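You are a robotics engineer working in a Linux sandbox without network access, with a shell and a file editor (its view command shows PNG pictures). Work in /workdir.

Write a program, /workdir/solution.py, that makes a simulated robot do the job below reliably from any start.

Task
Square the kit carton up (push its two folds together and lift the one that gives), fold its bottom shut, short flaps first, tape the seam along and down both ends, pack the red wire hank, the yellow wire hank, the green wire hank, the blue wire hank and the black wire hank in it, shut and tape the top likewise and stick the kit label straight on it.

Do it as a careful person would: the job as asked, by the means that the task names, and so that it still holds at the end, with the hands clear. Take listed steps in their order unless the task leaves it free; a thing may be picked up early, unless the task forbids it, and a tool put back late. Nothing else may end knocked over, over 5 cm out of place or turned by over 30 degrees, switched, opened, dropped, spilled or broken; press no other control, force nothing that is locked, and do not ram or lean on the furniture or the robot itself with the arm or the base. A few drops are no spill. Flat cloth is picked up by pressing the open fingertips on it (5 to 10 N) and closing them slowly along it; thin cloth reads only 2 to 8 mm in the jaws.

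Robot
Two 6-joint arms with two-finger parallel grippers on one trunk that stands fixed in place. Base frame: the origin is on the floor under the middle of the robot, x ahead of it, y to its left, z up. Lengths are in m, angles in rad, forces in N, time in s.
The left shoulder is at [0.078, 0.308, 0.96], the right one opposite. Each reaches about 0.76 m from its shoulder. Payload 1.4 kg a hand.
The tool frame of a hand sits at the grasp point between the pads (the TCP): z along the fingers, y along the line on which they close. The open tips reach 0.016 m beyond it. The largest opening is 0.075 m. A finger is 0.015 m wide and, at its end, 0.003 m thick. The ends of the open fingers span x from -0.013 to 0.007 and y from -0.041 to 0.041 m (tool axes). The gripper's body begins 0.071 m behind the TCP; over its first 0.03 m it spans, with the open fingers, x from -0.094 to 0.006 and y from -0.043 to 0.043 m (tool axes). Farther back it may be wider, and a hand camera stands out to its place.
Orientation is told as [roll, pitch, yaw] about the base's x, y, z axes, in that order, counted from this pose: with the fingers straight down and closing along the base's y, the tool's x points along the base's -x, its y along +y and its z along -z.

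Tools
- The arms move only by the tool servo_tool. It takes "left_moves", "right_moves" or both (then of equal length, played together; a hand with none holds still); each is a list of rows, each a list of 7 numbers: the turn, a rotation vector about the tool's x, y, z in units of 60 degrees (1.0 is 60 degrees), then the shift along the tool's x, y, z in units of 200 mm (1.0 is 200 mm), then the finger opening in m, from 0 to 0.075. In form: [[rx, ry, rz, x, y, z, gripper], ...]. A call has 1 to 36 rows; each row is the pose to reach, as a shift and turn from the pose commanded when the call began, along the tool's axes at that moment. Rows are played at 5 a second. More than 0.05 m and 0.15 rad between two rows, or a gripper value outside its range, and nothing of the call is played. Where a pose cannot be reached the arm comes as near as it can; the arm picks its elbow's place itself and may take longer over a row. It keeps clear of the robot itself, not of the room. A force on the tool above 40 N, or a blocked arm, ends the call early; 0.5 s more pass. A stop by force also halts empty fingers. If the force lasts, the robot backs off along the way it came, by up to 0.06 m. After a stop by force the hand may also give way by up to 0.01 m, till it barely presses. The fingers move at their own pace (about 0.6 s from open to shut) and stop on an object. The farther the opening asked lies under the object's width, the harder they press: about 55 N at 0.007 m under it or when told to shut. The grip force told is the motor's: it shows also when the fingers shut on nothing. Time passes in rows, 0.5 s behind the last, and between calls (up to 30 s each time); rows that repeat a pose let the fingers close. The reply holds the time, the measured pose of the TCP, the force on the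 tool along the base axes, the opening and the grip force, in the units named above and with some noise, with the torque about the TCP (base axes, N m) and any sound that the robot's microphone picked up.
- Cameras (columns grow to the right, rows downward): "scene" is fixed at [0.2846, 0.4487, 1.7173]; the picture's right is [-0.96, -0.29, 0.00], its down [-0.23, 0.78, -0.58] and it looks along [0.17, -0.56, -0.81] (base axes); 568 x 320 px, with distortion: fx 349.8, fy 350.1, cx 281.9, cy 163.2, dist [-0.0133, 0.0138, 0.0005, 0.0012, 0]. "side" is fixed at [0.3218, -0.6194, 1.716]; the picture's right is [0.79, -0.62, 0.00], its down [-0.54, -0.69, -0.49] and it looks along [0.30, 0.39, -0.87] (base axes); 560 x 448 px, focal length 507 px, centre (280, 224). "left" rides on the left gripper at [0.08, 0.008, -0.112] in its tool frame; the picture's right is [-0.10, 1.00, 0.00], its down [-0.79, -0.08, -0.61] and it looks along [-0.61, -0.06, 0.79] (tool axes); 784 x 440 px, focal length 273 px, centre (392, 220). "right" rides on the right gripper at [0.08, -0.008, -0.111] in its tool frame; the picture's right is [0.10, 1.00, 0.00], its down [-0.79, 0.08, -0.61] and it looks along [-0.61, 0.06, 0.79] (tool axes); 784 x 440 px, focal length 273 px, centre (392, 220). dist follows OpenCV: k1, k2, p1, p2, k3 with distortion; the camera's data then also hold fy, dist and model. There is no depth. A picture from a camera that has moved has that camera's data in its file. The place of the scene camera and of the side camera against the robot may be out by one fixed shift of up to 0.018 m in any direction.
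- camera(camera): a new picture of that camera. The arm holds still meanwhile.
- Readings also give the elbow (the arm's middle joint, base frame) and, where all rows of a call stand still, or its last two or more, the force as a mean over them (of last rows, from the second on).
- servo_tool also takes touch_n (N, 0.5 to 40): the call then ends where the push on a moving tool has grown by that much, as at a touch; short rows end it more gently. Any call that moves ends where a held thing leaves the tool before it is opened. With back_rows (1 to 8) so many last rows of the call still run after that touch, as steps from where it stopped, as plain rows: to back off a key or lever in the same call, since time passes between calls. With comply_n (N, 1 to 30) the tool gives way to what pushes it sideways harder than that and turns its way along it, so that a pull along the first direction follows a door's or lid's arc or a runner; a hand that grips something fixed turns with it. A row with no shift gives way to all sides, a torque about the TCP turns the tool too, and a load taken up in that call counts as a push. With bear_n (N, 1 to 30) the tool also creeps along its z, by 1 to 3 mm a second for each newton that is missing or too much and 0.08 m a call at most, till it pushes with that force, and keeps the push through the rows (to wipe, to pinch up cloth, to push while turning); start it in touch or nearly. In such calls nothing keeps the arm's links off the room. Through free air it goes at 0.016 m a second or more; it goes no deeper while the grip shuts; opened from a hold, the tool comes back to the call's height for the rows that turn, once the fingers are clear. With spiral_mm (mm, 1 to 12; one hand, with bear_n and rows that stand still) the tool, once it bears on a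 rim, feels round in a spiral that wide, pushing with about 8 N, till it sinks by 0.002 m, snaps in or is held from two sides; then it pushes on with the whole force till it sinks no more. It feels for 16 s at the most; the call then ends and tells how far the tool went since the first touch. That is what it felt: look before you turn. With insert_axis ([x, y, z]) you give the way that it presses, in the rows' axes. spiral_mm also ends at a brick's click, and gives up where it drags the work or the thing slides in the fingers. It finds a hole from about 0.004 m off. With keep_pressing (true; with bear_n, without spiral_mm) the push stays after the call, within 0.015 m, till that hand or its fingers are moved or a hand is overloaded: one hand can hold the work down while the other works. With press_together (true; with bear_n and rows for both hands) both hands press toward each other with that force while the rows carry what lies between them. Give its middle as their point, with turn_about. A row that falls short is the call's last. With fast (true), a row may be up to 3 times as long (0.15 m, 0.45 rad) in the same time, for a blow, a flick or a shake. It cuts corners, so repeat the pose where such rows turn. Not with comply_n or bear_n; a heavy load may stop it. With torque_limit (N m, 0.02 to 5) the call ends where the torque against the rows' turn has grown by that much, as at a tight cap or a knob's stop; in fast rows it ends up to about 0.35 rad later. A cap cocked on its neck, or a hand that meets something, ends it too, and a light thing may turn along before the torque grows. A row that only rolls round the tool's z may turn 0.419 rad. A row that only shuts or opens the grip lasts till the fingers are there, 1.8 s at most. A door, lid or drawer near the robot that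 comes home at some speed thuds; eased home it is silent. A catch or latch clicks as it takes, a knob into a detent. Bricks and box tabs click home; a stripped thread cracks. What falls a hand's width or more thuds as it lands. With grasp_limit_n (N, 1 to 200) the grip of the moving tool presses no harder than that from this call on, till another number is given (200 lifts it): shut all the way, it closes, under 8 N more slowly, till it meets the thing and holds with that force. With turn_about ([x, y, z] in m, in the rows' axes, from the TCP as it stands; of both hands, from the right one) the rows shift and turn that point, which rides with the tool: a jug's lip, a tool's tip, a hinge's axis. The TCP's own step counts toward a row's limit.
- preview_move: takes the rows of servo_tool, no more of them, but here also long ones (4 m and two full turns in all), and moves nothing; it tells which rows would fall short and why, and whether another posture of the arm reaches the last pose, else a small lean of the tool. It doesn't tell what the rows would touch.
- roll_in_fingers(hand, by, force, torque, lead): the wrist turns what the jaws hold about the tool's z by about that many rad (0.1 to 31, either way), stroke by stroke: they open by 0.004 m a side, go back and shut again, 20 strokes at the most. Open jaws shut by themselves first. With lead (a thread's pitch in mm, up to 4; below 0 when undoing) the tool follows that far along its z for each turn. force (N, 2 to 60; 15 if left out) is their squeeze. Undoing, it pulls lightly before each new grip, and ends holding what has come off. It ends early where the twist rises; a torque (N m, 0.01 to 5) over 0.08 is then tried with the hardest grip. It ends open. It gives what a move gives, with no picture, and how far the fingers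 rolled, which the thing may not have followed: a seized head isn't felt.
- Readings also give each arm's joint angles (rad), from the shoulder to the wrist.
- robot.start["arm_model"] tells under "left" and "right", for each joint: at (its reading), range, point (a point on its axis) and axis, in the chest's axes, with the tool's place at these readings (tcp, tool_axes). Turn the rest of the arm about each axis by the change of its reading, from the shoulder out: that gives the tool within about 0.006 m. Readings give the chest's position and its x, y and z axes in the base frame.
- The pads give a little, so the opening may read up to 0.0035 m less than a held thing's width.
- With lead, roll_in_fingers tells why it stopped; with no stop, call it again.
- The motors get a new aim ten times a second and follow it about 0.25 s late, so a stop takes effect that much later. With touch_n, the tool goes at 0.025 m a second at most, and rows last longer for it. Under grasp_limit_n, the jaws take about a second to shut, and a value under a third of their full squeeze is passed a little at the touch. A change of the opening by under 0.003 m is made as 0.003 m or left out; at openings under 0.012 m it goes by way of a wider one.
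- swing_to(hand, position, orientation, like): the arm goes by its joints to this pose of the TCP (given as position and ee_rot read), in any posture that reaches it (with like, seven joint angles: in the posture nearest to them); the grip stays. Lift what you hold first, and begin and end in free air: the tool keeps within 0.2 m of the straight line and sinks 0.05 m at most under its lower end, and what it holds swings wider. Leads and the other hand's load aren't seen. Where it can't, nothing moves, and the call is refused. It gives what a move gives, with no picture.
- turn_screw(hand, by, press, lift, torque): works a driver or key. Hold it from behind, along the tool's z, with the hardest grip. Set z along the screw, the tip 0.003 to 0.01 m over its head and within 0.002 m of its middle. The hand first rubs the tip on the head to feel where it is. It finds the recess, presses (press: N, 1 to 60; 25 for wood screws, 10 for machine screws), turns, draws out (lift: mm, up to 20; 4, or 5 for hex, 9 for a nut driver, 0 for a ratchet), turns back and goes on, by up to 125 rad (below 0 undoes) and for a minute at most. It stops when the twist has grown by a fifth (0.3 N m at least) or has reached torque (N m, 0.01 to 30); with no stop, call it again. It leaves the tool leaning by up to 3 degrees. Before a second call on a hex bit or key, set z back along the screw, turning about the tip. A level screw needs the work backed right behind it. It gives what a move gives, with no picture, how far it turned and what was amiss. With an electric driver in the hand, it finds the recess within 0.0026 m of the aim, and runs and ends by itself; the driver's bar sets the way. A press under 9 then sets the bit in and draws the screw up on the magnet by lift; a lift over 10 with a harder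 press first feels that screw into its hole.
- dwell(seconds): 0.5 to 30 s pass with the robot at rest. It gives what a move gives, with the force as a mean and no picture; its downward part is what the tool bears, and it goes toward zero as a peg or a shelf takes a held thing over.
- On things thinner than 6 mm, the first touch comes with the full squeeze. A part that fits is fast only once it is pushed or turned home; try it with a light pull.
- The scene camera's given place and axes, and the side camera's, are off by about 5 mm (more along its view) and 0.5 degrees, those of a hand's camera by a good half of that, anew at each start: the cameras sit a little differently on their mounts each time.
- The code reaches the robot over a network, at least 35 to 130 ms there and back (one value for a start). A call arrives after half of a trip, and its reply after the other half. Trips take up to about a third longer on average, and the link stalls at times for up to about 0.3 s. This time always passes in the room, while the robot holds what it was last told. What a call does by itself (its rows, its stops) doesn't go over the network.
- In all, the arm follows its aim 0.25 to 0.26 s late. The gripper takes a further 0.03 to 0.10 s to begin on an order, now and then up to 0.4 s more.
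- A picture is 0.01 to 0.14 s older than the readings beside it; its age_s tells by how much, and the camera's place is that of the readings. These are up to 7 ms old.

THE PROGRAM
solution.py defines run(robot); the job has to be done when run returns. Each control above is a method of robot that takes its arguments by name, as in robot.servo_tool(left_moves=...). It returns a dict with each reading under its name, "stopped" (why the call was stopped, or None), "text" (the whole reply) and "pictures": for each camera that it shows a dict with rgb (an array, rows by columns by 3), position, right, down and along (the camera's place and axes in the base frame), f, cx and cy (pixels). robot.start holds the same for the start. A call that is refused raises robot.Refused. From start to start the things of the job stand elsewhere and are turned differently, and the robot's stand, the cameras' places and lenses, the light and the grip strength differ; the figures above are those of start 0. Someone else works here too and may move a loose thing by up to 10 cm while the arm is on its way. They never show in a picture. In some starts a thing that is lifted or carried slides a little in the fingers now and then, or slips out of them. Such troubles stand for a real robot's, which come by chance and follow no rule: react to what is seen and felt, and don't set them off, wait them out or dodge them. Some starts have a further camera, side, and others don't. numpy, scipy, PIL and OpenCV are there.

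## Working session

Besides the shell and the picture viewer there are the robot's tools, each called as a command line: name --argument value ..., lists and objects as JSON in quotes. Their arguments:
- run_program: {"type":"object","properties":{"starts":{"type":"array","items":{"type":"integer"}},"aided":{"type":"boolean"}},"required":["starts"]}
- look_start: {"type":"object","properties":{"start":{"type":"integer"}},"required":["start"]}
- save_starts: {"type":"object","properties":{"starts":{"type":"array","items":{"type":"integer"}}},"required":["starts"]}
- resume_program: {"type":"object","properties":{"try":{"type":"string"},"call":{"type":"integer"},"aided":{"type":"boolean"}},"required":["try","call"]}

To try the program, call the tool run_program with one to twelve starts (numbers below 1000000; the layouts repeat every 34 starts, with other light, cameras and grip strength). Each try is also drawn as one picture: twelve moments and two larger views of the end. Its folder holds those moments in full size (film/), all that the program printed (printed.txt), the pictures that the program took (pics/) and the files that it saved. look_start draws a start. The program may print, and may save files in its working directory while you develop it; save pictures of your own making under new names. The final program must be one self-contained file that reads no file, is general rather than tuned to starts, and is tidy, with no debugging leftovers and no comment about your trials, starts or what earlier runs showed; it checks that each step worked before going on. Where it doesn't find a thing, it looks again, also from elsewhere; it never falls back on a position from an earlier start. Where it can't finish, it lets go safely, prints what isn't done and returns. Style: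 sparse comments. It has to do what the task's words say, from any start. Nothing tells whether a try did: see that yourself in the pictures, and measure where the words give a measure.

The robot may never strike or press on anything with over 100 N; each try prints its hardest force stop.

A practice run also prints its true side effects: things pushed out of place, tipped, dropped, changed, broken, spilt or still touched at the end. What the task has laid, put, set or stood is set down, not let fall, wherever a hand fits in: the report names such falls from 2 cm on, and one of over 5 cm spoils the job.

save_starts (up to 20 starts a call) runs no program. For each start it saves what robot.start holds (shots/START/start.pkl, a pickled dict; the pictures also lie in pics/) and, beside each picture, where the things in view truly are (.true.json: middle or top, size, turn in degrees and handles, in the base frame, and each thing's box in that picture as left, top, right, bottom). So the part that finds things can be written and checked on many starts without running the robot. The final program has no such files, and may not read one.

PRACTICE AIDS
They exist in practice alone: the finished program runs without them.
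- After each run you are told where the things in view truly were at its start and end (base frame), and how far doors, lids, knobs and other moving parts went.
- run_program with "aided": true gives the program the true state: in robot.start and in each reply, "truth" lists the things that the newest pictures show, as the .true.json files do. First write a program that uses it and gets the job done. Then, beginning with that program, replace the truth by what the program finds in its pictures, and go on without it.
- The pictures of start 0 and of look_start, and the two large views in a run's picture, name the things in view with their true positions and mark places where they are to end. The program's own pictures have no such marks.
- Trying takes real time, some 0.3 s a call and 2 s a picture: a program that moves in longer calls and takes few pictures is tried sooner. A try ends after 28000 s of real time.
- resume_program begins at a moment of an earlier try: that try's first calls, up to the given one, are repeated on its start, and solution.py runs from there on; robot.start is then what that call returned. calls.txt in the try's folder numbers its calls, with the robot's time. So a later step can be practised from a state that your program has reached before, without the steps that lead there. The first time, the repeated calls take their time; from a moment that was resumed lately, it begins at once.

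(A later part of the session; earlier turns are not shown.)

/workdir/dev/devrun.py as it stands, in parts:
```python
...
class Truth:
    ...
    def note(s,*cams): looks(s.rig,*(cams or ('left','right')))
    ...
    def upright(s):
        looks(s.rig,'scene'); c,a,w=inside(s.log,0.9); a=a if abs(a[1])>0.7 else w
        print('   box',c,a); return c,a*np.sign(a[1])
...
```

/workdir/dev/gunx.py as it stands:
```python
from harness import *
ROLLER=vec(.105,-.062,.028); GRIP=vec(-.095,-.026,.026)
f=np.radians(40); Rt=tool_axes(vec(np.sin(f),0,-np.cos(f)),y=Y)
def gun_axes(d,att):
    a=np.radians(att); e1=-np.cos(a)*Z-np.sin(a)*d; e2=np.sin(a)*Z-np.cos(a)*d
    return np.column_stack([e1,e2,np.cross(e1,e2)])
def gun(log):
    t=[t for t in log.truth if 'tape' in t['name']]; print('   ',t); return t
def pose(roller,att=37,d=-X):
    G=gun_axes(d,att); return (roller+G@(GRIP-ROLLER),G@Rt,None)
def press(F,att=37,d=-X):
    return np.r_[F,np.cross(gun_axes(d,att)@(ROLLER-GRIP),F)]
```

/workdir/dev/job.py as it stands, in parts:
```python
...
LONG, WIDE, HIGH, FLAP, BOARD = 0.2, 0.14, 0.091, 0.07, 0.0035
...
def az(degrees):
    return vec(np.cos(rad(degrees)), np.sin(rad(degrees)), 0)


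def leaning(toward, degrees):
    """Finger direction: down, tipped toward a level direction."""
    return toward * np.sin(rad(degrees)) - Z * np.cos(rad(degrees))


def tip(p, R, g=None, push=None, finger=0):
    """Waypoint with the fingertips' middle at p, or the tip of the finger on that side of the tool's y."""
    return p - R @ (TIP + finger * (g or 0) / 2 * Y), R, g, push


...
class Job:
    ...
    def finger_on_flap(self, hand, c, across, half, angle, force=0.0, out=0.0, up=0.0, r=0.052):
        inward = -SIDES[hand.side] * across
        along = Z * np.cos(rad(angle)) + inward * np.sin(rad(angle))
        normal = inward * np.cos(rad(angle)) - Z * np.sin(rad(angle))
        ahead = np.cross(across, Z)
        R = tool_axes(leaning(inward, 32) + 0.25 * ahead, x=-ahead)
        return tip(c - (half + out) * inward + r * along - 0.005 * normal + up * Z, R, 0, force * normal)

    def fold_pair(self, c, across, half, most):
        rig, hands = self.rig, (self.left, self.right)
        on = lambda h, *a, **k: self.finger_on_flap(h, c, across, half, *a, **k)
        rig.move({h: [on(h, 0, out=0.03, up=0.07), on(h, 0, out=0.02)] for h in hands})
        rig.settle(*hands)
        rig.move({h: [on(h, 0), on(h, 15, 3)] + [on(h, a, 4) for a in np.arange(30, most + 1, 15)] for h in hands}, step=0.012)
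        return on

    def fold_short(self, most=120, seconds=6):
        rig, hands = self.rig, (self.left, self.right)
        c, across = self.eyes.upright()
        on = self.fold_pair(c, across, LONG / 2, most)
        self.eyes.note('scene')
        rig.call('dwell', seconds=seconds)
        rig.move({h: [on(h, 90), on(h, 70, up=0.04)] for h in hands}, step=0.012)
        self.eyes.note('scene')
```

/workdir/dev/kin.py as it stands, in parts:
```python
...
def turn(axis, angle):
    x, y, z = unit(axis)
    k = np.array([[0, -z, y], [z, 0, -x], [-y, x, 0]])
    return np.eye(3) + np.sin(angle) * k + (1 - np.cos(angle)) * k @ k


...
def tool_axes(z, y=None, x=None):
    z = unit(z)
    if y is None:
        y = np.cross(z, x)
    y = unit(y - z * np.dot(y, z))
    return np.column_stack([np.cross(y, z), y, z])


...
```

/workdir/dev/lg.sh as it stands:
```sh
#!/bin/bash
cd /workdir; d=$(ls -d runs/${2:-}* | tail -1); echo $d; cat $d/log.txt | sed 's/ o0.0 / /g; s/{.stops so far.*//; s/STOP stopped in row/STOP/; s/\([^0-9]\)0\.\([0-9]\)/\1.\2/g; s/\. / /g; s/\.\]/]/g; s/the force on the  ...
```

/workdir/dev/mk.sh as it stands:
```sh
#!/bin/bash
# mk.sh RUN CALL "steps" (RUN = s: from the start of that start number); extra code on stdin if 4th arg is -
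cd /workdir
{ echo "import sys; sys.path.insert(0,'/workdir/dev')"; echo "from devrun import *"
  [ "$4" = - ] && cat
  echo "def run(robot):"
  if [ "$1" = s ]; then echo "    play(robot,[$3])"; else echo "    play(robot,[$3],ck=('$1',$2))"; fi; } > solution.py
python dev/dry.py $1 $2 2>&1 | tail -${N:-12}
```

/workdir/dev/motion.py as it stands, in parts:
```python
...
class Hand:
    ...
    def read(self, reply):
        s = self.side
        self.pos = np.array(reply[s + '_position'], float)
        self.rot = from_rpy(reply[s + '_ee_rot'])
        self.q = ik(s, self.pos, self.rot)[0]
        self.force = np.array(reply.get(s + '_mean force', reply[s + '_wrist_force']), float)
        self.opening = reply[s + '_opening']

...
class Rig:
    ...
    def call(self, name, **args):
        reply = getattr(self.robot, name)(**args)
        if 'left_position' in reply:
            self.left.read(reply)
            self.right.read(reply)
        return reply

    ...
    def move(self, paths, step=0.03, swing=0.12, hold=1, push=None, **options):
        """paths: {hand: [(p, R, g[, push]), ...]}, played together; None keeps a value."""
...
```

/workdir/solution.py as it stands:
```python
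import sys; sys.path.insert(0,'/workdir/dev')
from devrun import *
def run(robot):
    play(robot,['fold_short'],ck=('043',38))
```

View /workdir/out/b.png

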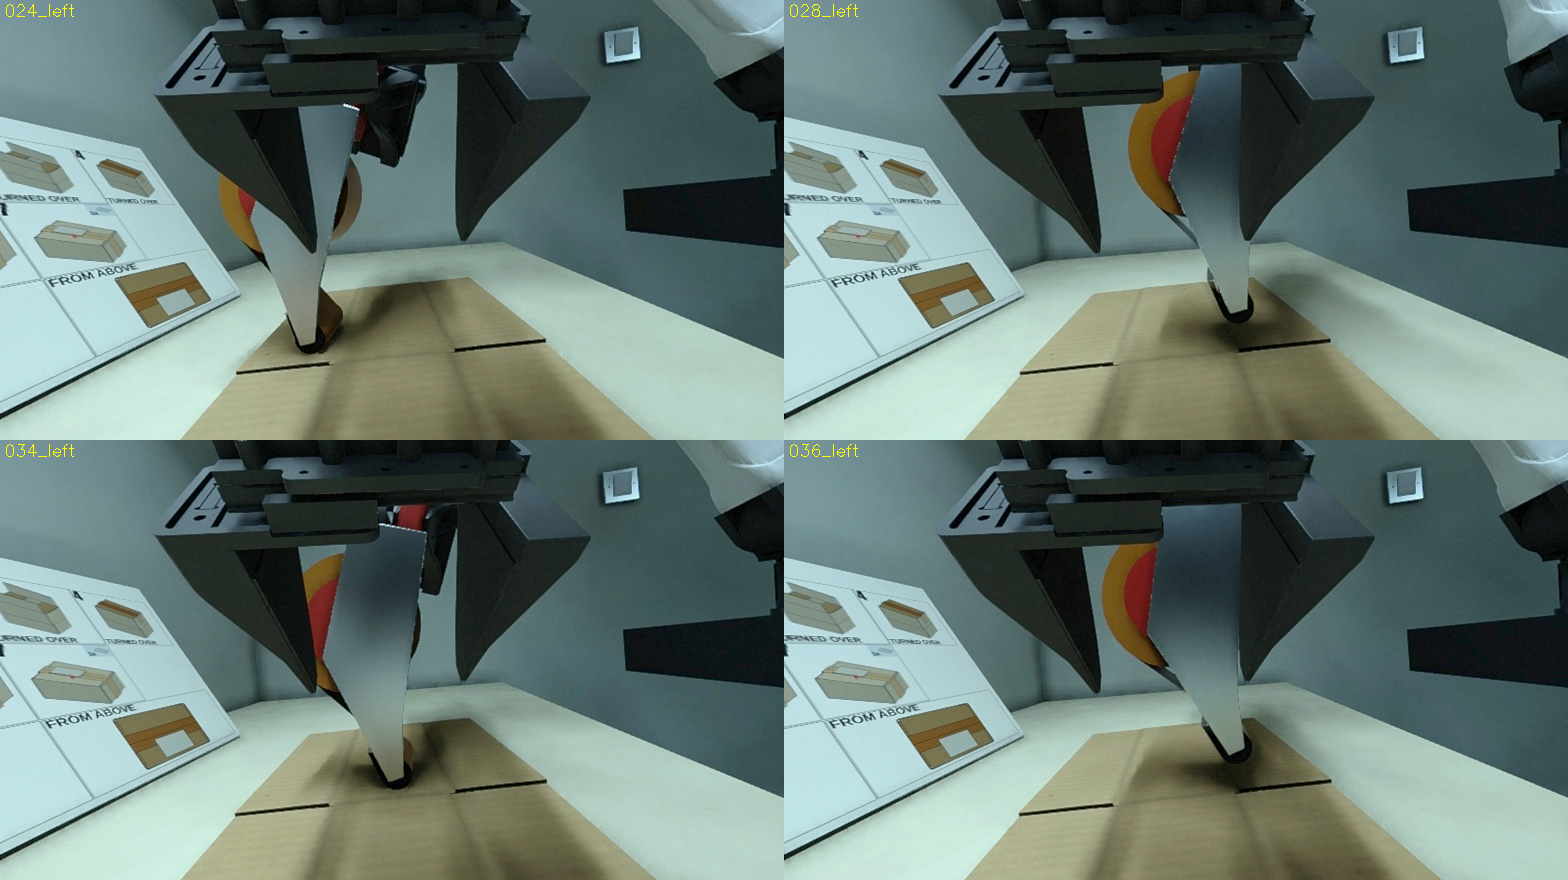

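```bash
cd /workdir; python - <<'E'
s=open('/workdir/dev/job.py').read()
s=s.replace("def fold_short(self, most=120, seconds=6)","def fold_short(self, most=128, seconds=12)")
s=s.replace("np.arange(30, most + 1, 15)","np.linspace(30, most, 7)")
s+='''
    def turn_box(self, spot=vec(0.45, -0.13, 0)):
        """Take the box by its far long flap and turn it so that its seam points ahead."""
        rig, L, R = self.rig, self.left, self.right
        c, along = self.eyes.upright()
        ahead = np.cross(along, Z)
        grip = c + (WIDE / 2 + 0.002) * ahead + 0.055 * Z
        hold = tool_axes(leaning(along, 20), x=-along)
        final = turn(Z, -np.arctan2(along[1], along[0])) @ hold
        end = vec(*spot[:2], grip[2]) - (WIDE / 2 + 0.002) * Y
        rig.move({L: [(L.p + 0.03 * Z, None, None), (vec(0.36, 0.15, 1.02), None, None)],
                  R: [(R.p + 0.05 * Z, None, None), (grip + 0.06 * Z, hold, 0.05)]})
        rig.move({R: [(grip, None, None)]})
        rig.move({R: [(None, None, 0)]}, hold=4)
        rig.move({R: [(grip + 0.008 * Z, None, None), (end + 0.008 * Z, final, None), (end, None, None)]})
        rig.move({R: [(None, None, 0.04)]}, hold=3)
        rig.move({R: [(end + 0.05 * Z, None, None)]})

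    def fold_long(self):
        rig, hands = self.rig, (self.left, self.right)
        c, across = self.eyes.upright()
        on = self.fold_pair(c + 0.003 * Z, across, WIDE / 2, 92)
        self.eyes.note('scene', 'left')
        self.on = c, across
'''
open('/workdir/dev/job.py','w').write(s)
E
dev/mk.sh 043 38 "'fold_short','turn_box','fold_long'"
```

```text
3 line 166 gap 0.099 {'l': 0.23, 'r': -0.28}
10 line 145 gap 0.028 {'l': 0.35, 'r': 0.57}
dry run ok
```

resume_program --try "runs/043_start20" --call 38 --aided true

```text
start 20: the program ran to its end; ended at 118 s after 22 calls; force stops 0; side effects: kit carton is still touched; kit carton back is still touched; kit carton back bottom is still touched; kit carton front bottom is still touched; picture: runs/045_start20/film.png
truly, at the start (base frame, m): kit carton middle [0.497, -0.132, 0.742], turned -83.0 degrees; wire hank middle [0.654, -0.028, 0.753], turned -131.0 degrees; kit carton inside top [0.458, -0.137, 0.813], turned -83.0 degrees; wire hank middle [0.385, 0.316, 0.753], turned -86.0 degrees; wire hank middle [0.45, 0.219, 0.753], turned 1.0 degrees; wire hank middle [0.305, -0.012, 0.753], turned -104.0 degrees; wire hank middle [0.444, 0.095, 0.753], turned 32.0 degrees; kit label middle [0.598, 0.134, 0.815], turned -96.0 degrees; kit carton left bottom flap middle [0.416, -0.112, 0.748], turned to 0.0 degrees (shut 90.0, open 0.0); kit carton front bottom flap middle [0.416, -0.142, 0.742], turned to 0.0 degrees (shut 90.0, open 0.0); kit carton back bottom flap middle [0.434, -0.281, 0.751], turned to 0.0 degrees (shut 90.0, open 0.0); kit carton left wall middle [0.493, -0.102, 0.748], turned to 2.0 degrees (shut 90.0, open 0.0); kit carton right bottom flap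 middle [0.442, -0.31, 0.744], turned to -0.0 degrees (shut 90.0, open 0.0); kit carton back wall middle [0.515, -0.27, 0.751], turned to 178.0 degrees (shut 90.0, open 0.0); kit carton right wall middle [0.518, -0.3, 0.744], turned to 2.0 degrees (shut 90.0, open 0.0); kit carton left top flap middle [0.57, -0.092, 0.748], turned to 0.0 degrees (shut 90.0, open 0.0)
truly, at the end (base frame, m): kit carton middle [0.447, -0.052, 0.856], turned 179.0 degrees; wire hank middle [0.654, -0.028, 0.753], turned -131.0 degrees; kit carton inside top [0.445, -0.123, 0.896], turned 179.0 degrees; wire hank middle [0.385, 0.316, 0.753], turned -86.0 degrees; wire hank middle [0.45, 0.219, 0.753], turned 1.0 degrees; wire hank middle [0.305, -0.012, 0.753], turned -104.0 degrees; wire hank middle [0.444, 0.095, 0.753], turned 32.0 degrees; kit label middle [0.598, 0.134, 0.815], turned -96.0 degrees; kit carton back bottom flap middle [0.444, -0.194, 0.938], turned to 1.9 degrees (shut 90.0, open 0.0); kit carton front bottom flap middle [0.447, -0.053, 0.938], turned to 2.2 degrees (shut 90.0, open 0.0); kit carton back wall middle [0.444, -0.195, 0.856], turned to 89.9 degrees (shut 90.0, open 0.0); kit carton left bottom flap middle [0.512, -0.125, 0.905], turned to 78.8 degrees (shut 90.0, open 0.0); kit carton right bottom flap middle [0.379, -0.122, 0.905], turned to 78.6 degrees (shut 90.0, open 0.0); kit carton left wall middle [0.547, -0.126, 0.856], turned to 90.1 degrees (shut 90.0, open 0.0); kit carton back top flap middle [0.444, -0.195, 0.775], turned to 0.4 degrees (shut 90.0, open 0.0); kit carton front top flap middle [0.447, -0.052, 0.775], turned to 1.1 degrees (shut 90.0, open 0.0)
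truly, parts that move: kit carton left bottom flap turns from 90 (shut) to 0 (open) degrees: 0 at the start, 0 to 133.4 on the way, 78.8 at the end; kit carton front bottom flap turns from 90 (shut) to 0 (open) degrees: 0 at the start, 0 to 2.2 on the way, 2.2 at the end; kit carton back bottom flap turns from 90 (shut) to 0 (open) degrees: 0 at the start, -5 to 4.5 on the way, 1.9 at the end; kit carton left wall turns from 90 (shut) to 0 (open) degrees: 2 at the start, 2 to 90.1 on the way, 90.1 at the end; kit carton right bottom flap turns from 90 (shut) to 0 (open) degrees: -0 at the start, -0 to 131.3 on the way, 78.6 at the end; kit carton back wall turns from 90 (shut) to 0 (open) degrees: 178 at the start, 89.9 to 178 on the way, 89.9 at the end; kit carton right wall turns from 90 (shut) to 0 (open) degrees: 2 at the start, 2 to 89.6 on the way, 89.5 at the end; kit carton left top flap turns from 90 (shut) to 0 (open) degrees: 0 at the start, 0 to 0 on the way, -0 at the end
```

```bash
cd /workdir; dev/lg.sh; python dev/sheet.py 045 3 0.65
```

```text
runs/045_start20
== fold_short
#39 cam scene (1.3s)
   box [ .431 -.147  .9  ] [ .035  .999 -0   ]
#40 t73.7  L[.428 -.016 .968][-.59 -.21 .1 ] F[1 1 5] e[-1 -2 4][-1 0 0] R[.418 -.279 .963][.57 -.2 -.17] F[7 -5 3] e[-1 1 -2][0 1 0]
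      C[.359, -.145, .856] yaw-92.0 tilt90 KBF=-4 LW=90 RW=90
#41 t74.5 swing_to L[.429 -.016 .969][-.59 -.22 .11] F[-4 2 -1] o.0
#42 t75.5  L[.429 -.014 .965][-.57 -.21 .09] F[-11 5 -3] e[0 0 1][0 0 0]
#43 t80.0  L[.427 -.082 .881][-.57 -.2 .1 ] F[3 -4 8] e[1 1 -3][0 1 0] R[.421 -.215 .882][.55 -.21 -.17] F[2 1 7] e[-1 -4 -2][-1 0 0]
      C[.36, -.141, .856] yaw-92.0 tilt90 LBF=133 LW=89 RBF=129 RW=89
#44 cam scene (1.7s)
#45 t92.8 dwell L[.427 -.083 .881][-.58 -.2 .1 ] F[3 -4 8] R[.421 -.215 .88 ][.55 -.21 -.17] F[-0 2 7] o.0
      C[.36, -.141, .856] yaw-92.0 tilt90 LBF=133 LW=89 RBF=131 RW=89
#46 t95.2  L[.427 -.087 .976][-.58 -.21 .09] F[-1 -1 -6] e[1 -1 1][0 0 0] R[.422 -.208 .972][.56 -.21 -.17] F[0 1 -4] e[0 -1 -3][-1 0 0]
      C[.362, -.141, .856] yaw-92.0 tilt90 KBF=-5 LBF=79 LW=89 RBF=79 RW=89
#47 cam scene (1.3s)
CHECKPOINT 47
== turn_box
#48 cam scene (1.2s)
   box [ .433 -.143  .9  ] [ .035  .999 -0   ]
#49 t99.8  L[.36 .15 1.019][-.57 -.21 .09] F[8 -2 3] e[1 0 -1][0 0 0] R[.505 -.145 1.013][-.12 -.39 1.58] F[-13 -4 -7] o.0505 e[0 1 -2][0 0 0]
      C[.362, -.141, .856] yaw-92.0 tilt90 KBF=-5 KTF=1 LBF=79 LW=89 RBF=79 RW=89
#50 t101.0  R[.505 -.146 .952][-.11 -.38 1.58] F[14 3 4] o.0505 e[0 0 -3][-1 0 0]
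#51 t103.1  R[.506 -.145 .952][-.12 -.38 1.59] F[11 2 2] o.0025 e[1 0 -3][0 0 0]
      C[.365, -.14, .856] yaw-93.0 tilt90 KBF=4 KTF=1 LBF=79 LW=90 RBF=79 RW=90
#52 t107.1  R[.451 -.2 .956][0 -.35 0 ] F[10 4 4] o.0025 e[1 2 1][0 0 0]
      C[.447, -.055, .862] yaw180.0 tilt90 KBF=-1 KTF=1 LBF=79 LW=90 RBF=79 RW=90
#53 t108.8  R[.45 -.201 .952][-0 -.35 -0 ] F[9 3 3] o.0397 e[0 1 -3][0 0 0]
      C[.445, -.055, .856] yaw180.0 tilt90 KBF=-1 KTF=1 LBF=79 LW=90 RBF=78 RW=90
#54 t110.0  R[.451 -.201 1.004][0 -.35 -0 ] F[-11 -3 -7] o.0397 e[1 1 -1][0 0 0]
CHECKPOINT 54
== fold_long
#55 cam scene (1.1s)
   box [ .444 -.127  .9  ] [ 0  1 -0]
#56 t113.0  L[.437 -.023 .968][-.57 -.2 .14] F[4 -1 4] e[-1 1 1][0 0 0] R[.437 -.231 .964][.56 -.2 -.13] F[8 -3 2] e[0 -1 -4][-1 1 0]
      C[.445, -.055, .856] yaw180.0 tilt90 KBF=-1 LBF=79 LW=90 RBF=78 RW=90
#57 t114.0  R[.438 -.229 .965][.57 -.2 -.13] F[8 -3 2] e[1 1 -3][0 0 0]
#58 t117.3  L[.449 -.053 .921][-.43 -.22 .18] F[4 9 20] e[11 48 2][8 1 4] R[.446 -.199 .916][.41 -.25 -.17] F[-1 -14 14] e[8 -47 -3][-9 -1 -4]
      C[.447, -.052, .856] yaw179.0 tilt90 FBF=2 FTF=1 KBF=2 LBF=79 LW=90 RBF=79
#59 cam scene (1.5s)
#60 cam left (1.2s)
CHECKPOINT 60
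/workdir/runs/045_start20 9
```

View /workdir/out/a.png

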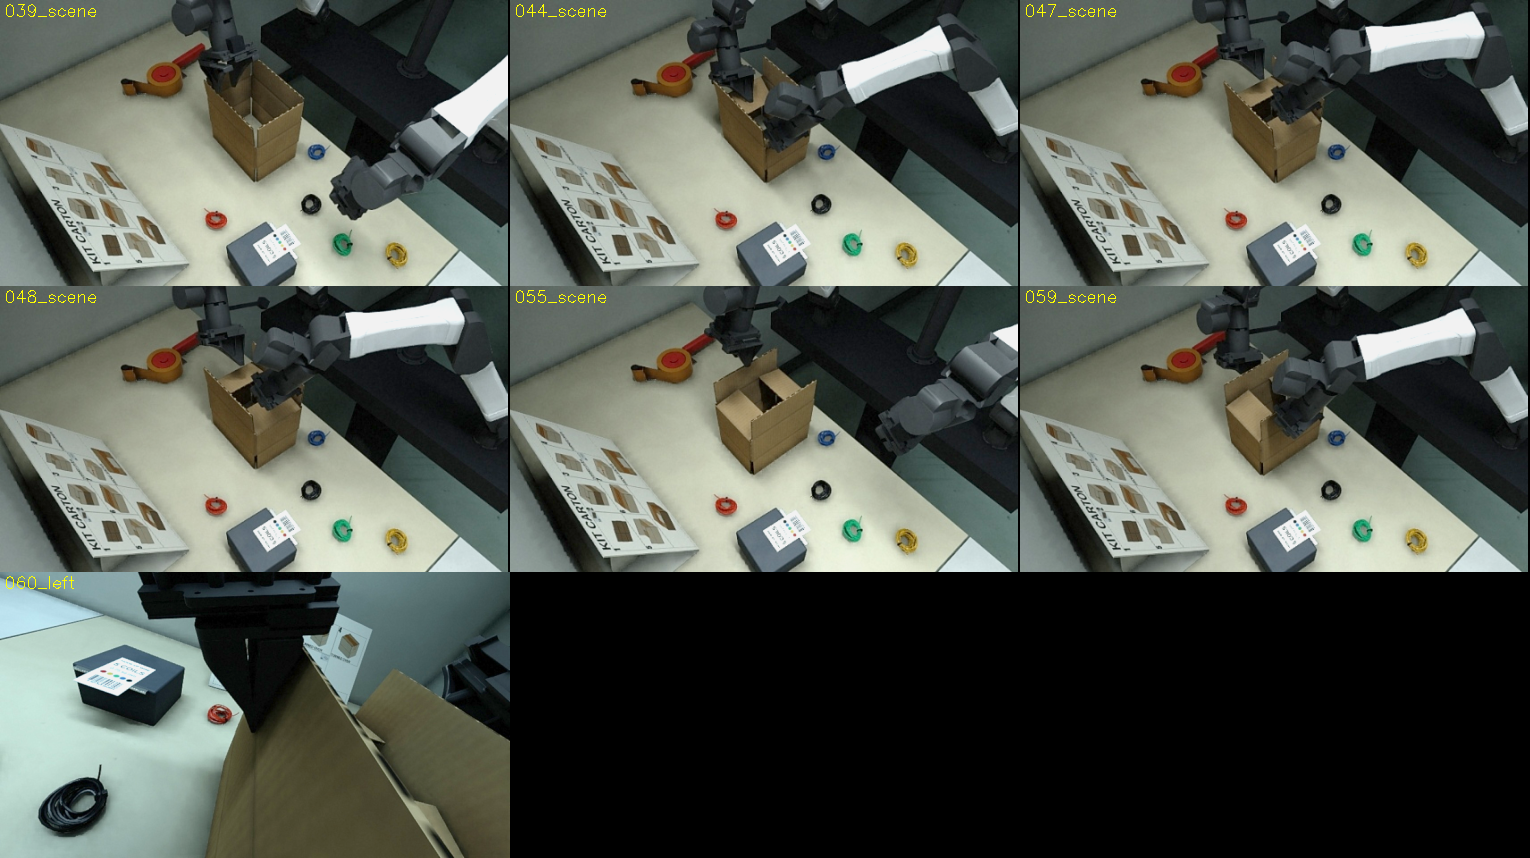

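```bash
cd /workdir; dev/mk.sh 045 47 "deep" - <<'E'
def deep(job):
    rig,hands=job.rig,(job.left,job.right)
    c,across=job.eyes.upright()
    def on(h,a,f=0,up=0,lean=15,r=0.056):
        inward=-SIDES[h.side]*across; along=Z*np.cos(rad(a))+inward*np.sin(rad(a)); n=inward*np.cos(rad(a))-Z*np.sin(rad(a)); ahead=np.cross(across,Z)
        return tip(c-0.1*inward+r*along-0.005*n+up*Z,tool_axes(leaning(inward,lean)+0.3*ahead,x=-ahead),0,f*n)
    rig.move({h:[on(h,80,lean=20),on(h,100,4),on(h,120,4,lean=10),on(h,135,5,lean=5),on(h,150,6,lean=3),on(h,160,7,lean=2)] for h in hands},step=0.012)
    job.eyes.note('scene')
    rig.call('dwell',seconds=25)
    rig.move({h:[on(h,135,lean=5),on(h,110,lean=10),on(h,90),on(h,70,up=0.03,lean=25)] for h in hands},step=0.012)
    job.eyes.note('scene')
    rig.call('dwell',seconds=3)
    rig.call('dwell',seconds=20)
E
```

```text
1 line 12 gap 0.031 {'l': 0.1, 'r': 0.67}
dry run ok
```

resume_program --try "runs/045_start20" --call 47 --aided true

```text
start 20: the program ran to its end; ended at 153 s after 8 calls; force stops 0; side effects: none; picture: runs/046_start20/film.png
truly, at the start (base frame, m): kit carton middle [0.497, -0.132, 0.742], turned -83.0 degrees; wire hank middle [0.654, -0.028, 0.753], turned -131.0 degrees; kit carton inside top [0.458, -0.137, 0.813], turned -83.0 degrees; wire hank middle [0.385, 0.316, 0.753], turned -86.0 degrees; wire hank middle [0.45, 0.219, 0.753], turned 1.0 degrees; wire hank middle [0.305, -0.012, 0.753], turned -104.0 degrees; wire hank middle [0.444, 0.095, 0.753], turned 32.0 degrees; kit label middle [0.598, 0.134, 0.815], turned -96.0 degrees; kit carton left bottom flap middle [0.416, -0.112, 0.748], turned to 0.0 degrees (shut 90.0, open 0.0); kit carton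 front bottom flap middle [0.416, -0.142, 0.742], turned to 0.0 degrees (shut 90.0, open 0.0); kit carton back bottom flap middle [0.434, -0.281, 0.751], turned to 0.0 degrees (shut 90.0, open 0.0); kit carton left wall middle [0.493, -0.102, 0.748], turned to 2.0 degrees (shut 90.0, open 0.0); kit carton right bottom flap middle [0.442, -0.31, 0.744], turned to -0.0 degrees (shut 90.0, open 0.0); kit carton back wall middle [0.515, -0.27, 0.751], turned to 178.0 degrees (shut 90.0, open 0.0); kit carton right wall middle [0.518, -0.3, 0.744], turned to 2.0 degrees (shut 90.0, open 0.0); kit carton left top flap middle [0.57, -0.092, 0.748], turned to 0.0 degrees (shut 90.0, open 0.0)
truly, at the end (base frame, m): kit carton middle [0.362, -0.139, 0.856], turned -91.0 degrees; wire hank middle [0.654, -0.028, 0.753], turned -131.0 degrees; kit carton inside top [0.434, -0.14, 0.896], turned -91.0 degrees; wire hank middle [0.385, 0.316, 0.753], turned -86.0 degrees; wire hank middle [0.45, 0.219, 0.753], turned 1.0 degrees; wire hank middle [0.305, -0.012, 0.753], turned -104.0 degrees; wire hank middle [0.444, 0.095, 0.753], turned 32.0 degrees; kit label middle [0.598, 0.134, 0.815], turned -96.0 degrees; kit carton left bottom flap middle [0.436, -0.072, 0.892], turned to 99.8 degrees (shut 90.0, open 0.0); kit carton right bottom flap middle [0.433, -0.206, 0.893], turned to 99.1 degrees (shut 90.0, open 0.0); kit carton front bottom flap middle [0.363, -0.139, 0.938], turned to 0.5 degrees (shut 90.0, open 0.0); kit carton back bottom flap middle [0.509, -0.14, 0.938], turned to -5.0 degrees (shut 90.0, open 0.0); kit carton left wall middle [0.436, -0.037, 0.856], turned to 90.5 degrees (shut 90.0, open 0.0); kit carton right wall middle [0.433, -0.241, 0.856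], turned to 90.5 degrees (shut 90.0, open 0.0); kit carton back wall middle [0.506, -0.139, 0.856], turned to 89.5 degrees (shut 90.0, open 0.0); kit carton left top flap middle [0.436, -0.037, 0.779], turned to -0.0 degrees (shut 90.0, open 0.0)
truly, parts that move: kit carton left bottom flap turns from 90 (shut) to 0 (open) degrees: 0 at the start, 0 to 164.4 on the way, 99.8 at the end; kit carton front bottom flap turns from 90 (shut) to 0 (open) degrees: 0 at the start, 0 to 0.5 on the way, 0.5 at the end; kit carton back bottom flap turns from 90 (shut) to 0 (open) degrees: 0 at the start, -5 to 0 on the way, -5 at the end; kit carton left wall turns from 90 (shut) to 0 (open) degrees: 2 at the start, 2 to 92.2 on the way, 90.5 at the end; kit carton right bottom flap turns from 90 (shut) to 0 (open) degrees: -0 at the start, -0 to 163 on the way, 99.1 at the end; kit carton back wall turns from 90 (shut) to 0 (open) degrees: 178 at the start, 87.8 to 178 on the way, 89.5 at the end; kit carton right wall turns from 90 (shut) to 0 (open) degrees: 2 at the start, 2 to 92.2 on the way, 90.5 at the end; kit carton left top flap turns from 90 (shut) to 0 (open) degrees: 0 at the start, 0 to 0 on the way, -0 at the end
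```

```bash
cd /workdir; dev/lg.sh
```

```text
runs/046_start20
== <function deep at 0x7fc42843e840>
#48 cam scene (1.1s)
   box [ .433 -.143  .9  ] [ .035  .999 -0   ]
#49 t99.2  L[.426 -.059 .872][-.02 -.28 -.02] F[9 -16 8] e[-2 7 8][1 1 1] R[.417 -.222 .864][.01 -.26 -.06] F[1 8 10] e[-6 -3 0][-1 2 -1]
      C[.359, -.14, .856] yaw-92.0 tilt90 LBF=164 LW=91 RBF=159 RW=91
#50 cam scene (1.0s)
#51 t125.0 dwell L[.426 -.058 .872][-.02 -.29 -.02] F[7 -14 5] R[.417 -.225 .863][0 -.26 -.06] F[2 9 10] o.0
      C[.36, -.14, .856] yaw-92.0 tilt90 LBF=164 LW=92 RBF=163 RW=92
#52 t128.2  L[.428 -.088 .967][-.45 -.26 .09] F[12 -10 4] e[0 0 0][0 0 0] R[.424 -.198 .965][.45 -.26 -.16] F[-1 1 -6] e[0 0 -2][0 0 0]
      C[.362, -.139, .856] yaw-91.0 tilt90 FBF=0 KBF=-5 LBF=100 LW=90 RBF=99 RW=90
#53 cam scene (1.0s)
#54 t132.0 dwell L[.427 -.088 .967][-.45 -.26 .09] F[12 -10 4] R[.424 -.198 .966][.45 -.26 -.16] F[0 1 -5] o.0
#55 t152.6 dwell L[.427 -.086 .968][-.45 -.26 .1 ] F[10 -9 3] R[.425 -.199 .97 ][.46 -.27 -.16] F[1 1 -4] o.0
CHECKPOINT 55
```

```bash
cd /workdir; python - <<'E'
s=open('/workdir/dev/job.py').read()
s=s.replace("R = tool_axes(leaning(inward, 32) + 0.25 * ahead, x=-ahead)","R = tool_axes(leaning(inward, np.interp(angle, (93, 120, 150), (32, 15, 5))) + 0.28 * ahead, x=-ahead)")
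s=s.replace("def fold_short(self, most=128, seconds=12)","def fold_short(self, most=150, seconds=2)")
s=s.replace("np.linspace(30, most, 7)","np.linspace(30, most, 8)")
s=s.replace("[on(h, 90), on(h, 70, up=0.04)]","[on(h, 125), on(h, 100), on(h, 70, up=0.04)]")
open('/workdir/dev/job.py','w').write(s)
E
dev/mk.sh 043 38 "'fold_short','turn_box','fold_long'"
```

```text
3 line 166 gap 0.098 {'l': 0.27, 'r': -0.28}
10 line 145 gap 0.028 {'l': 0.39, 'r': 0.61}
dry run ok
```

resume_program --try "runs/043_start20" --call 38 --aided true

```text
start 20: the program ran to its end; ended at 109 s after 22 calls; force stops 0; side effects: kit carton back bottom is still touched; kit carton front bottom is still touched; picture: runs/047_start20/film.png
truly, at the start (base frame, m): kit carton middle [0.497, -0.132, 0.742], turned -83.0 degrees; wire hank middle [0.654, -0.028, 0.753], turned -131.0 degrees; kit carton inside top [0.458, -0.137, 0.813], turned -83.0 degrees; wire hank middle [0.385, 0.316, 0.753], turned -86.0 degrees; wire hank middle [0.45, 0.219, 0.753], turned 1.0 degrees; wire hank middle [0.305, -0.012, 0.753], turned -104.0 degrees; wire hank middle [0.444, 0.095, 0.753], turned 32.0 degrees; kit label middle [0.598, 0.134, 0.815], turned -96.0 degrees; kit carton left bottom flap middle [0.416, -0.112, 0.748], turned to 0.0 degrees (shut 90.0, open 0.0); kit carton front bottom flap middle [0.416, -0.142, 0.742], turned to 0.0 degrees (shut 90.0, open 0.0); kit carton back bottom flap middle [0.434, -0.281, 0.751], turned to 0.0 degrees (shut 90.0, open 0.0); kit carton left wall middle [0.493, -0.102, 0.748], turned to 2.0 degrees (shut 90.0, open 0.0); kit carton right bottom flap middle [0.442, -0.31, 0.744], turned to -0.0 degrees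 (shut 90.0, open 0.0); kit carton back wall middle [0.515, -0.27, 0.751], turned to 178.0 degrees (shut 90.0, open 0.0); kit carton right wall middle [0.518, -0.3, 0.744], turned to 2.0 degrees (shut 90.0, open 0.0); kit carton left top flap middle [0.57, -0.092, 0.748], turned to 0.0 degrees (shut 90.0, open 0.0)
truly, at the end (base frame, m): kit carton middle [0.449, -0.054, 0.856], turned 179.0 degrees; wire hank middle [0.654, -0.028, 0.753], turned -131.0 degrees; kit carton inside top [0.448, -0.125, 0.896], turned 179.0 degrees; wire hank middle [0.385, 0.316, 0.753], turned -86.0 degrees; wire hank middle [0.45, 0.219, 0.753], turned 1.0 degrees; wire hank middle [0.305, -0.012, 0.753], turned -104.0 degrees; wire hank middle [0.444, 0.095, 0.753], turned 32.0 degrees; kit label middle [0.598, 0.134, 0.815], turned -96.0 degrees; kit carton back bottom flap middle [0.445, -0.161, 0.902], turned to 90.3 degrees (shut 90.0, open 0.0); kit carton front bottom flap middle [0.449, -0.089, 0.902], turned to 90.3 degrees (shut 90.0, open 0.0); kit carton back wall middle [0.444, -0.197, 0.856], turned to 91.5 degrees (shut 90.0, open 0.0); kit carton right bottom flap middle [0.381, -0.125, 0.898], turned to 90.1 degrees (shut 90.0, open 0.0); kit carton left bottom flap middle [0.513, -0.125, 0.898], turned to 90.1 degrees (shut 90.0, open 0.0); kit carton right wall middle [0.345, -0.124, 0.856], turned to 88.5 degrees (shut 90.0, open 0.0); kit carton left wall middle [0.549, -0.127, 0.856], turned to 88.5 degrees (shut 90.0, open 0.0); kit carton front top flap middle [0.449, -0.053, 0.775], turned to -0.5 degrees (shut 90.0, open 0.0)
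truly, parts that move: kit carton left bottom flap turns from 90 (shut) to 0 (open) degrees: 0 at the start, 0 to 152.1 on the way, 90.1 at the end; kit carton front bottom flap turns from 90 (shut) to 0 (open) degrees: 0 at the start, -0.6 to 90.3 on the way, 90.3 at the end; kit carton back bottom flap turns from 90 (shut) to 0 (open) degrees: 0 at the start, -5.9 to 90.3 on the way, 90.3 at the end; kit carton left wall turns from 90 (shut) to 0 (open) degrees: 2 at the start, 2 to 89.6 on the way, 88.5 at the end; kit carton right bottom flap turns from 90 (shut) to 0 (open) degrees: -0 at the start, -0 to 151.5 on the way, 90.1 at the end; kit carton back wall turns from 90 (shut) to 0 (open) degrees: 178 at the start, 90.4 to 178 on the way, 91.5 at the end; kit carton right wall turns from 90 (shut) to 0 (open) degrees: 2 at the start, 2 to 89.6 on the way, 88.5 at the end; kit carton left top flap turns from 90 (shut) to 0 (open) degrees: 0 at the start, 0 to 0 on the way, -0 at the end
```

```bash
cd /workdir; dev/lg.sh; python dev/sheet.py 047 3 0.65
```

```text
runs/047_start20
== fold_short
#39 cam scene (.8s)
   box [ .431 -.147  .9  ] [ .035  .999 -0   ]
#40 t73.8  L[.427 -.015 .961][-.58 -.22 .12] F[1 1 5] e[-1 -1 -3][0 0 0] R[.419 -.279 .964][.58 -.23 -.18] F[5 -4 3] e[0 0 0][0 0 0]
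      C[.359, -.145, .856] yaw-92.0 tilt90 KBF=-4 LW=90 RW=90
#41 t74.7 swing_to L[.428 -.015 .962][-.58 -.23 .12] F[-3 2 -2] o.0
#42 t79.6  L[.429 -.074 .873][-.1 -.27 -.01] F[-12 10 1] e[3 2 1][0 0 0] R[.422 -.221 .874][.08 -.27 -.06] F[-1 2 5] e[0 -4 2][-1 0 0]
      C[.361, -.142, .856] yaw-92.0 tilt90 FBF=-0 LBF=152 LW=89 RBF=150 RW=89
#43 cam scene (1.1s)
#44 t82.3 dwell L[.429 -.074 .873][-.09 -.27 -.01] F[-11 9 0] R[.422 -.223 .873][.07 -.27 -.06] F[-0 2 5] o.0
      C[.36, -.142, .856] yaw-92.0 tilt90 FBF=-1 LBF=152 LW=89 RBF=152 RW=89
#45 t85.6  L[.426 -.088 .975][-.58 -.23 .12] F[1 -2 -3] e[0 -2 0][0 0 0] R[.421 -.207 .974][.57 -.23 -.18] F[-1 2 -6] e[0 0 -1][0 0 0]
      C[.358, -.141, .856] yaw-91.0 tilt90 FBF=-1 KBF=-6 LBF=88 LW=89 RBF=86 RW=89
#46 cam scene (1.8s)
CHECKPOINT 46
== turn_box
#47 cam scene (1.1s)
   box [ .43  -.143  .9  ] [ .017  1    -0   ]
#48 t90.2  L[.361 .15 1.019][-.57 -.23 .1 ] F[8 -3 3] e[1 0 -1][0 0 0] R[.502 -.144 1.014][-.12 -.39 1.6 ] F[-14 -4 -7] o.0505 e[0 1 -1][0 0 0]
      C[.358, -.141, .856] yaw-91.0 tilt90 FBF=-1 KBF=-6 KTF=1 LBF=88 LW=89 RBF=86 RW=89
#49 t91.5  R[.501 -.145 .952][-.12 -.38 1.6 ] F[14 3 4] o.0505 e[-1 0 -3][0 0 0]
#50 t93.5  R[.502 -.144 .953][-.12 -.38 1.6 ] F[8 2 1] o.0025 e[0 0 -2][0 0 0]
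      C[.361, -.141, .856] yaw-92.0 tilt90 FBF=-1 KBF=4 KTF=1 LBF=87 LW=89 RBF=86 RW=89
#51 t97.5  R[.45 -.199 .957][.01 -.35 0 ] F[10 4 5] o.0025 e[0 3 2][0 0 0]
      C[.447, -.054, .862] yaw180.0 tilt90 FBF=-1 KBF=-1 KTF=1 LBF=87 LW=89 RBF=86 RW=89
#52 t99.2  R[.451 -.201 .955][-0 -.35 -0 ] F[9 3 4] o.0397 e[1 1 0][0 0 0]
      C[.447, -.054, .856] yaw180.0 tilt90 FBF=-1 KBF=-1 KTF=1 LBF=87 LW=89 RBF=86 RW=89
#53 t100.4  R[.451 -.201 1.004][-0 -.35 -.01] F[-12 -3 -6] o.0397 e[1 1 -1][0 0 0]
CHECKPOINT 53
== fold_long
#54 cam scene (1.3s)
   box [ .446 -.126  .9  ] [ 0  1 -0]
#55 t103.4  L[.436 -.02 .966][-.57 -.23 .15] F[-3 3 1] e[-3 3 -1][0 0 0] R[.438 -.23 .963][.56 -.22 -.15] F[8 -2 3] e[0 -1 -5][-1 1 0]
      C[.447, -.054, .856] yaw180.0 tilt90 FBF=-1 KBF=-1 LBF=87 LW=89 RBF=86 RW=89
#56 t104.4  L[.439 -.023 .966][-.57 -.23 .15] F[-10 7 -4] e[0 1 -1][0 0 0] R[.44 -.228 .964][.58 -.23 -.14] F[1 -1 -5] e[1 1 -3][0 0 0]
#57 t105.5  R[.438 -.228 .967][.58 -.23 -.14] F[0 -1 -5] e[-1 1 -1][0 0 0]
#58 t108.9  L[.442 -.089 .924][-.55 -.23 .16] F[3 4 13] e[4 12 5][1 0 1] R[.439 -.161 .918][.55 -.23 -.16] F[0 -4 11] e[1 -9 -1][-2 0 -1]
      C[.449, -.054, .856] yaw179.0 tilt90 FBF=90 FTF=-0 KBF=90 LBF=90 LW=88 RBF=90 RW=88
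#59 cam scene (1.8s)
#60 cam left (1.4s)
CHECKPOINT 60
/workdir/runs/047_start20 9
```

```bash
cd /workdir; python - <<'E'
import cv2,numpy as np
a=cv2.imread('runs/016_start20/c002_right.jpg')[::-1,::-1]; b=cv2.imread('runs/016_start20/c004_right.jpg')[::-1,::-1]
c=cv2.imread('runs/017_start20/c020_left.jpg')[::-1,::-1]; d=cv2.imread('runs/017_start20/c026_left.jpg')[::-1,::-1]
f=lambda im:(np.clip(im/np.percentile(im,97),0,1.1)**0.7*225).astype('u1')
cv2.imwrite('out/a.png',np.vstack([np.hstack([f(a),f(b)]),np.hstack([f(c),f(d)])]))
E
```

```text
(no output)
```

View /workdir/out/a.png

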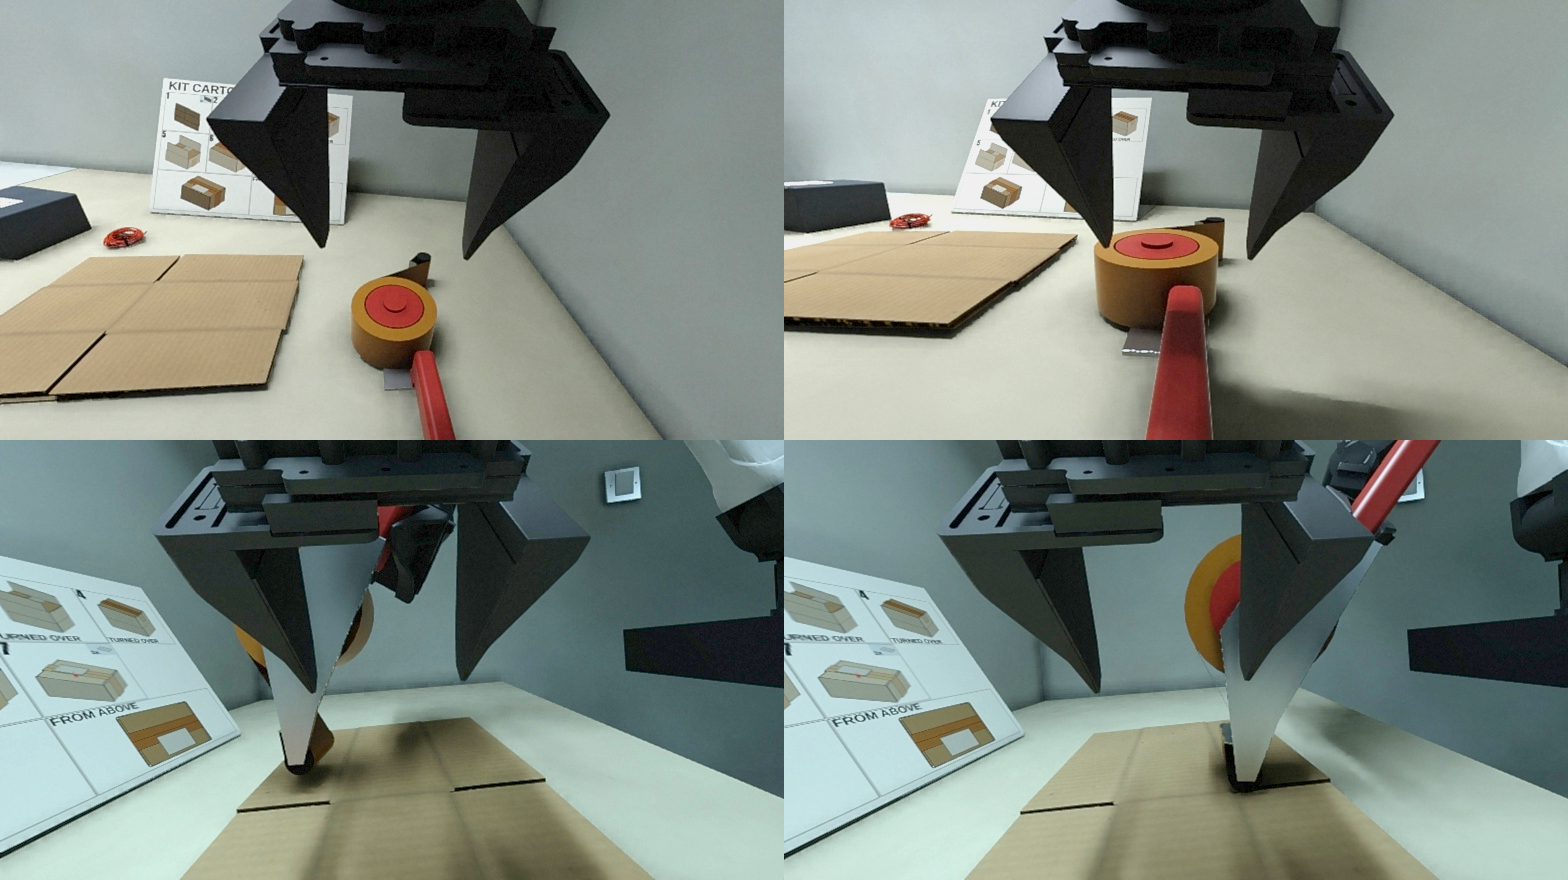

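```bash
cd /workdir; cat > /tmp/r.py <<'E'
import sys; sys.path.insert(0,'/workdir/dev')
from geo import *
from gunx import *
from job import leaning,tip
for top in(0.905,0.84):
 for daz in (180,195,165):
  print('top',top,'drag',daz)
  for y in(-0.1,-0.16,-0.22):
    o=''
    for x in(0.44,0.48,0.52):
        c=vec(x,y,top); d=az(daz)
        ps=[pose(c-0.112*d-0.05*Z,0,d),pose(c-0.1*d+0.012*Z,15,d),pose(c+0.1*d+0.012*Z,50,d),pose(c+0.112*d-0.05*Z,60,d),pose(c+0.112*d-0.05*Z,25,d)]
        o+=' | '+' '.join(f"{ik('right',*p[:2])[1]:5.2f}" for p in ps)
        w=np.cross(d,Z); R=tool_axes(leaning(-w,55)-0.3*d,x=d); p=tip(c+0.05*d-0.015*w,R,0)
        o+=f" L{ik('left',*p[:2])[1]:5.2f}"
    print('  ',y,o)
E
python /tmp/r.py
```

```text
top 0.905 drag 180
   -0.1  | -0.33  0.14  0.16  0.02  0.19 L 1.00 | -0.62 -0.13  0.23  0.02  0.23 L 1.04 | -0.92 -0.40  0.28  0.07  0.27 L 0.85
   -0.16  | -0.39 -0.02  0.54  0.10  0.60 L 0.93 | -0.68 -0.19  0.56  0.09  0.58 L 0.83 | -0.97 -0.46  0.57  0.12  0.56 L 0.58
   -0.22  | -0.49 -0.35 -0.03 -0.04  0.25 L 0.72 | -0.78 -0.31  0.34  0.30  0.36 L 0.51 | -1.07 -0.57  0.42  0.31  0.43 L 0.28
top 0.905 drag 195
   -0.1  | -0.74 -0.27  0.42  0.29  0.43 L 0.78 | -1.04 -0.54  0.43  0.32  0.45 L 0.82 | -1.34 -0.82  0.44  0.34  0.44 L 0.85
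   -0.16  | -0.75 -0.41 -0.13  0.01  0.11 L 0.73 | -1.05 -0.58  0.07  0.21  0.15 L 0.77 | -1.35 -0.86  0.22  0.31  0.16 L 0.70
   -0.22  | -0.80 -0.55 -0.38 -0.14 -0.13 L 0.69 | -1.10 -0.67 -0.27 -0.07 -0.09 L 0.57 | -1.40 -0.94 -0.16  0.02 -0.08 L 0.37
top 0.905 drag 165
   -0.1  |  0.06  0.03 -0.24 -0.21 -0.31 L 0.85 | -0.16  0.04 -0.14 -0.09 -0.24 L 0.81 | -0.44  0.02 -0.07 -0.01 -0.19 L 0.56
   -0.16  |  0.04  0.21 -0.11 -0.16 -0.08 L 0.85 | -0.24  0.20 -0.01  0.00 -0.04 L 0.60 | -0.52 -0.04  0.05  0.04 -0.00 L 0.34
   -0.22  | -0.22  0.26  0.22 -0.35  0.30 L 0.55 | -0.38  0.10  0.24 -0.02  0.27 L 0.32 | -0.65 -0.15  0.25  0.02  0.25 L 0.07
top 0.84 drag 180
   -0.1  | -0.13  0.34  0.16 -0.38  0.19 L 1.00 | -0.44  0.14  0.23 -0.24  0.23 L 1.04 | -0.74 -0.14  0.28 -0.12  0.27 L 0.93
   -0.16  | -0.19  0.33  0.27 -0.13  0.53 L 0.93 | -0.49  0.08  0.30 -0.17  0.58 L 0.91 | -0.80 -0.21  0.37 -0.09  0.56 L 0.66
   -0.22  | -0.30  0.10  0.25  0.18  0.53 L 0.79 | -0.60 -0.19  0.40  0.18  0.59 L 0.58 | -0.90 -0.32  0.42  0.16  0.59 L 0.35
top 0.84 drag 195
   -0.1  | -0.56 -0.16  0.42  0.08  0.59 L 0.78 | -0.87 -0.29  0.43  0.13  0.59 L 0.82 | -1.18 -0.59  0.44  0.23  0.59 L 0.85
   -0.16  | -0.57 -0.31  0.16  0.38  0.38 L 0.73 | -0.88 -0.34  0.35  0.36  0.41 L 0.77 | -1.19 -0.63  0.39  0.31  0.41 L 0.77
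   -0.22  | -0.63 -0.45 -0.10  0.16  0.13 L 0.69 | -0.93 -0.43  0.00  0.22  0.16 L 0.64 | -1.24 -0.72  0.10  0.29  0.16 L 0.43
top 0.84 drag 165
   -0.1  |  0.06  0.03 -0.24 -0.21 -0.31 L 0.85 |  0.05  0.04 -0.14 -0.09 -0.24 L 0.81 | -0.25  0.05 -0.07 -0.01 -0.19 L 0.65
   -0.16  |  0.24  0.21 -0.11 -0.23 -0.08 L 0.92 | -0.04  0.20 -0.01 -0.25 -0.04 L 0.69 | -0.33  0.20  0.05 -0.17 -0.00 L 0.42
   -0.22  |  0.10  0.41  0.16 -0.97  0.30 L 0.63 | -0.18  0.38  0.20 -0.47  0.27 L 0.39 | -0.47  0.12  0.24 -0.23  0.25 L 0.14
```

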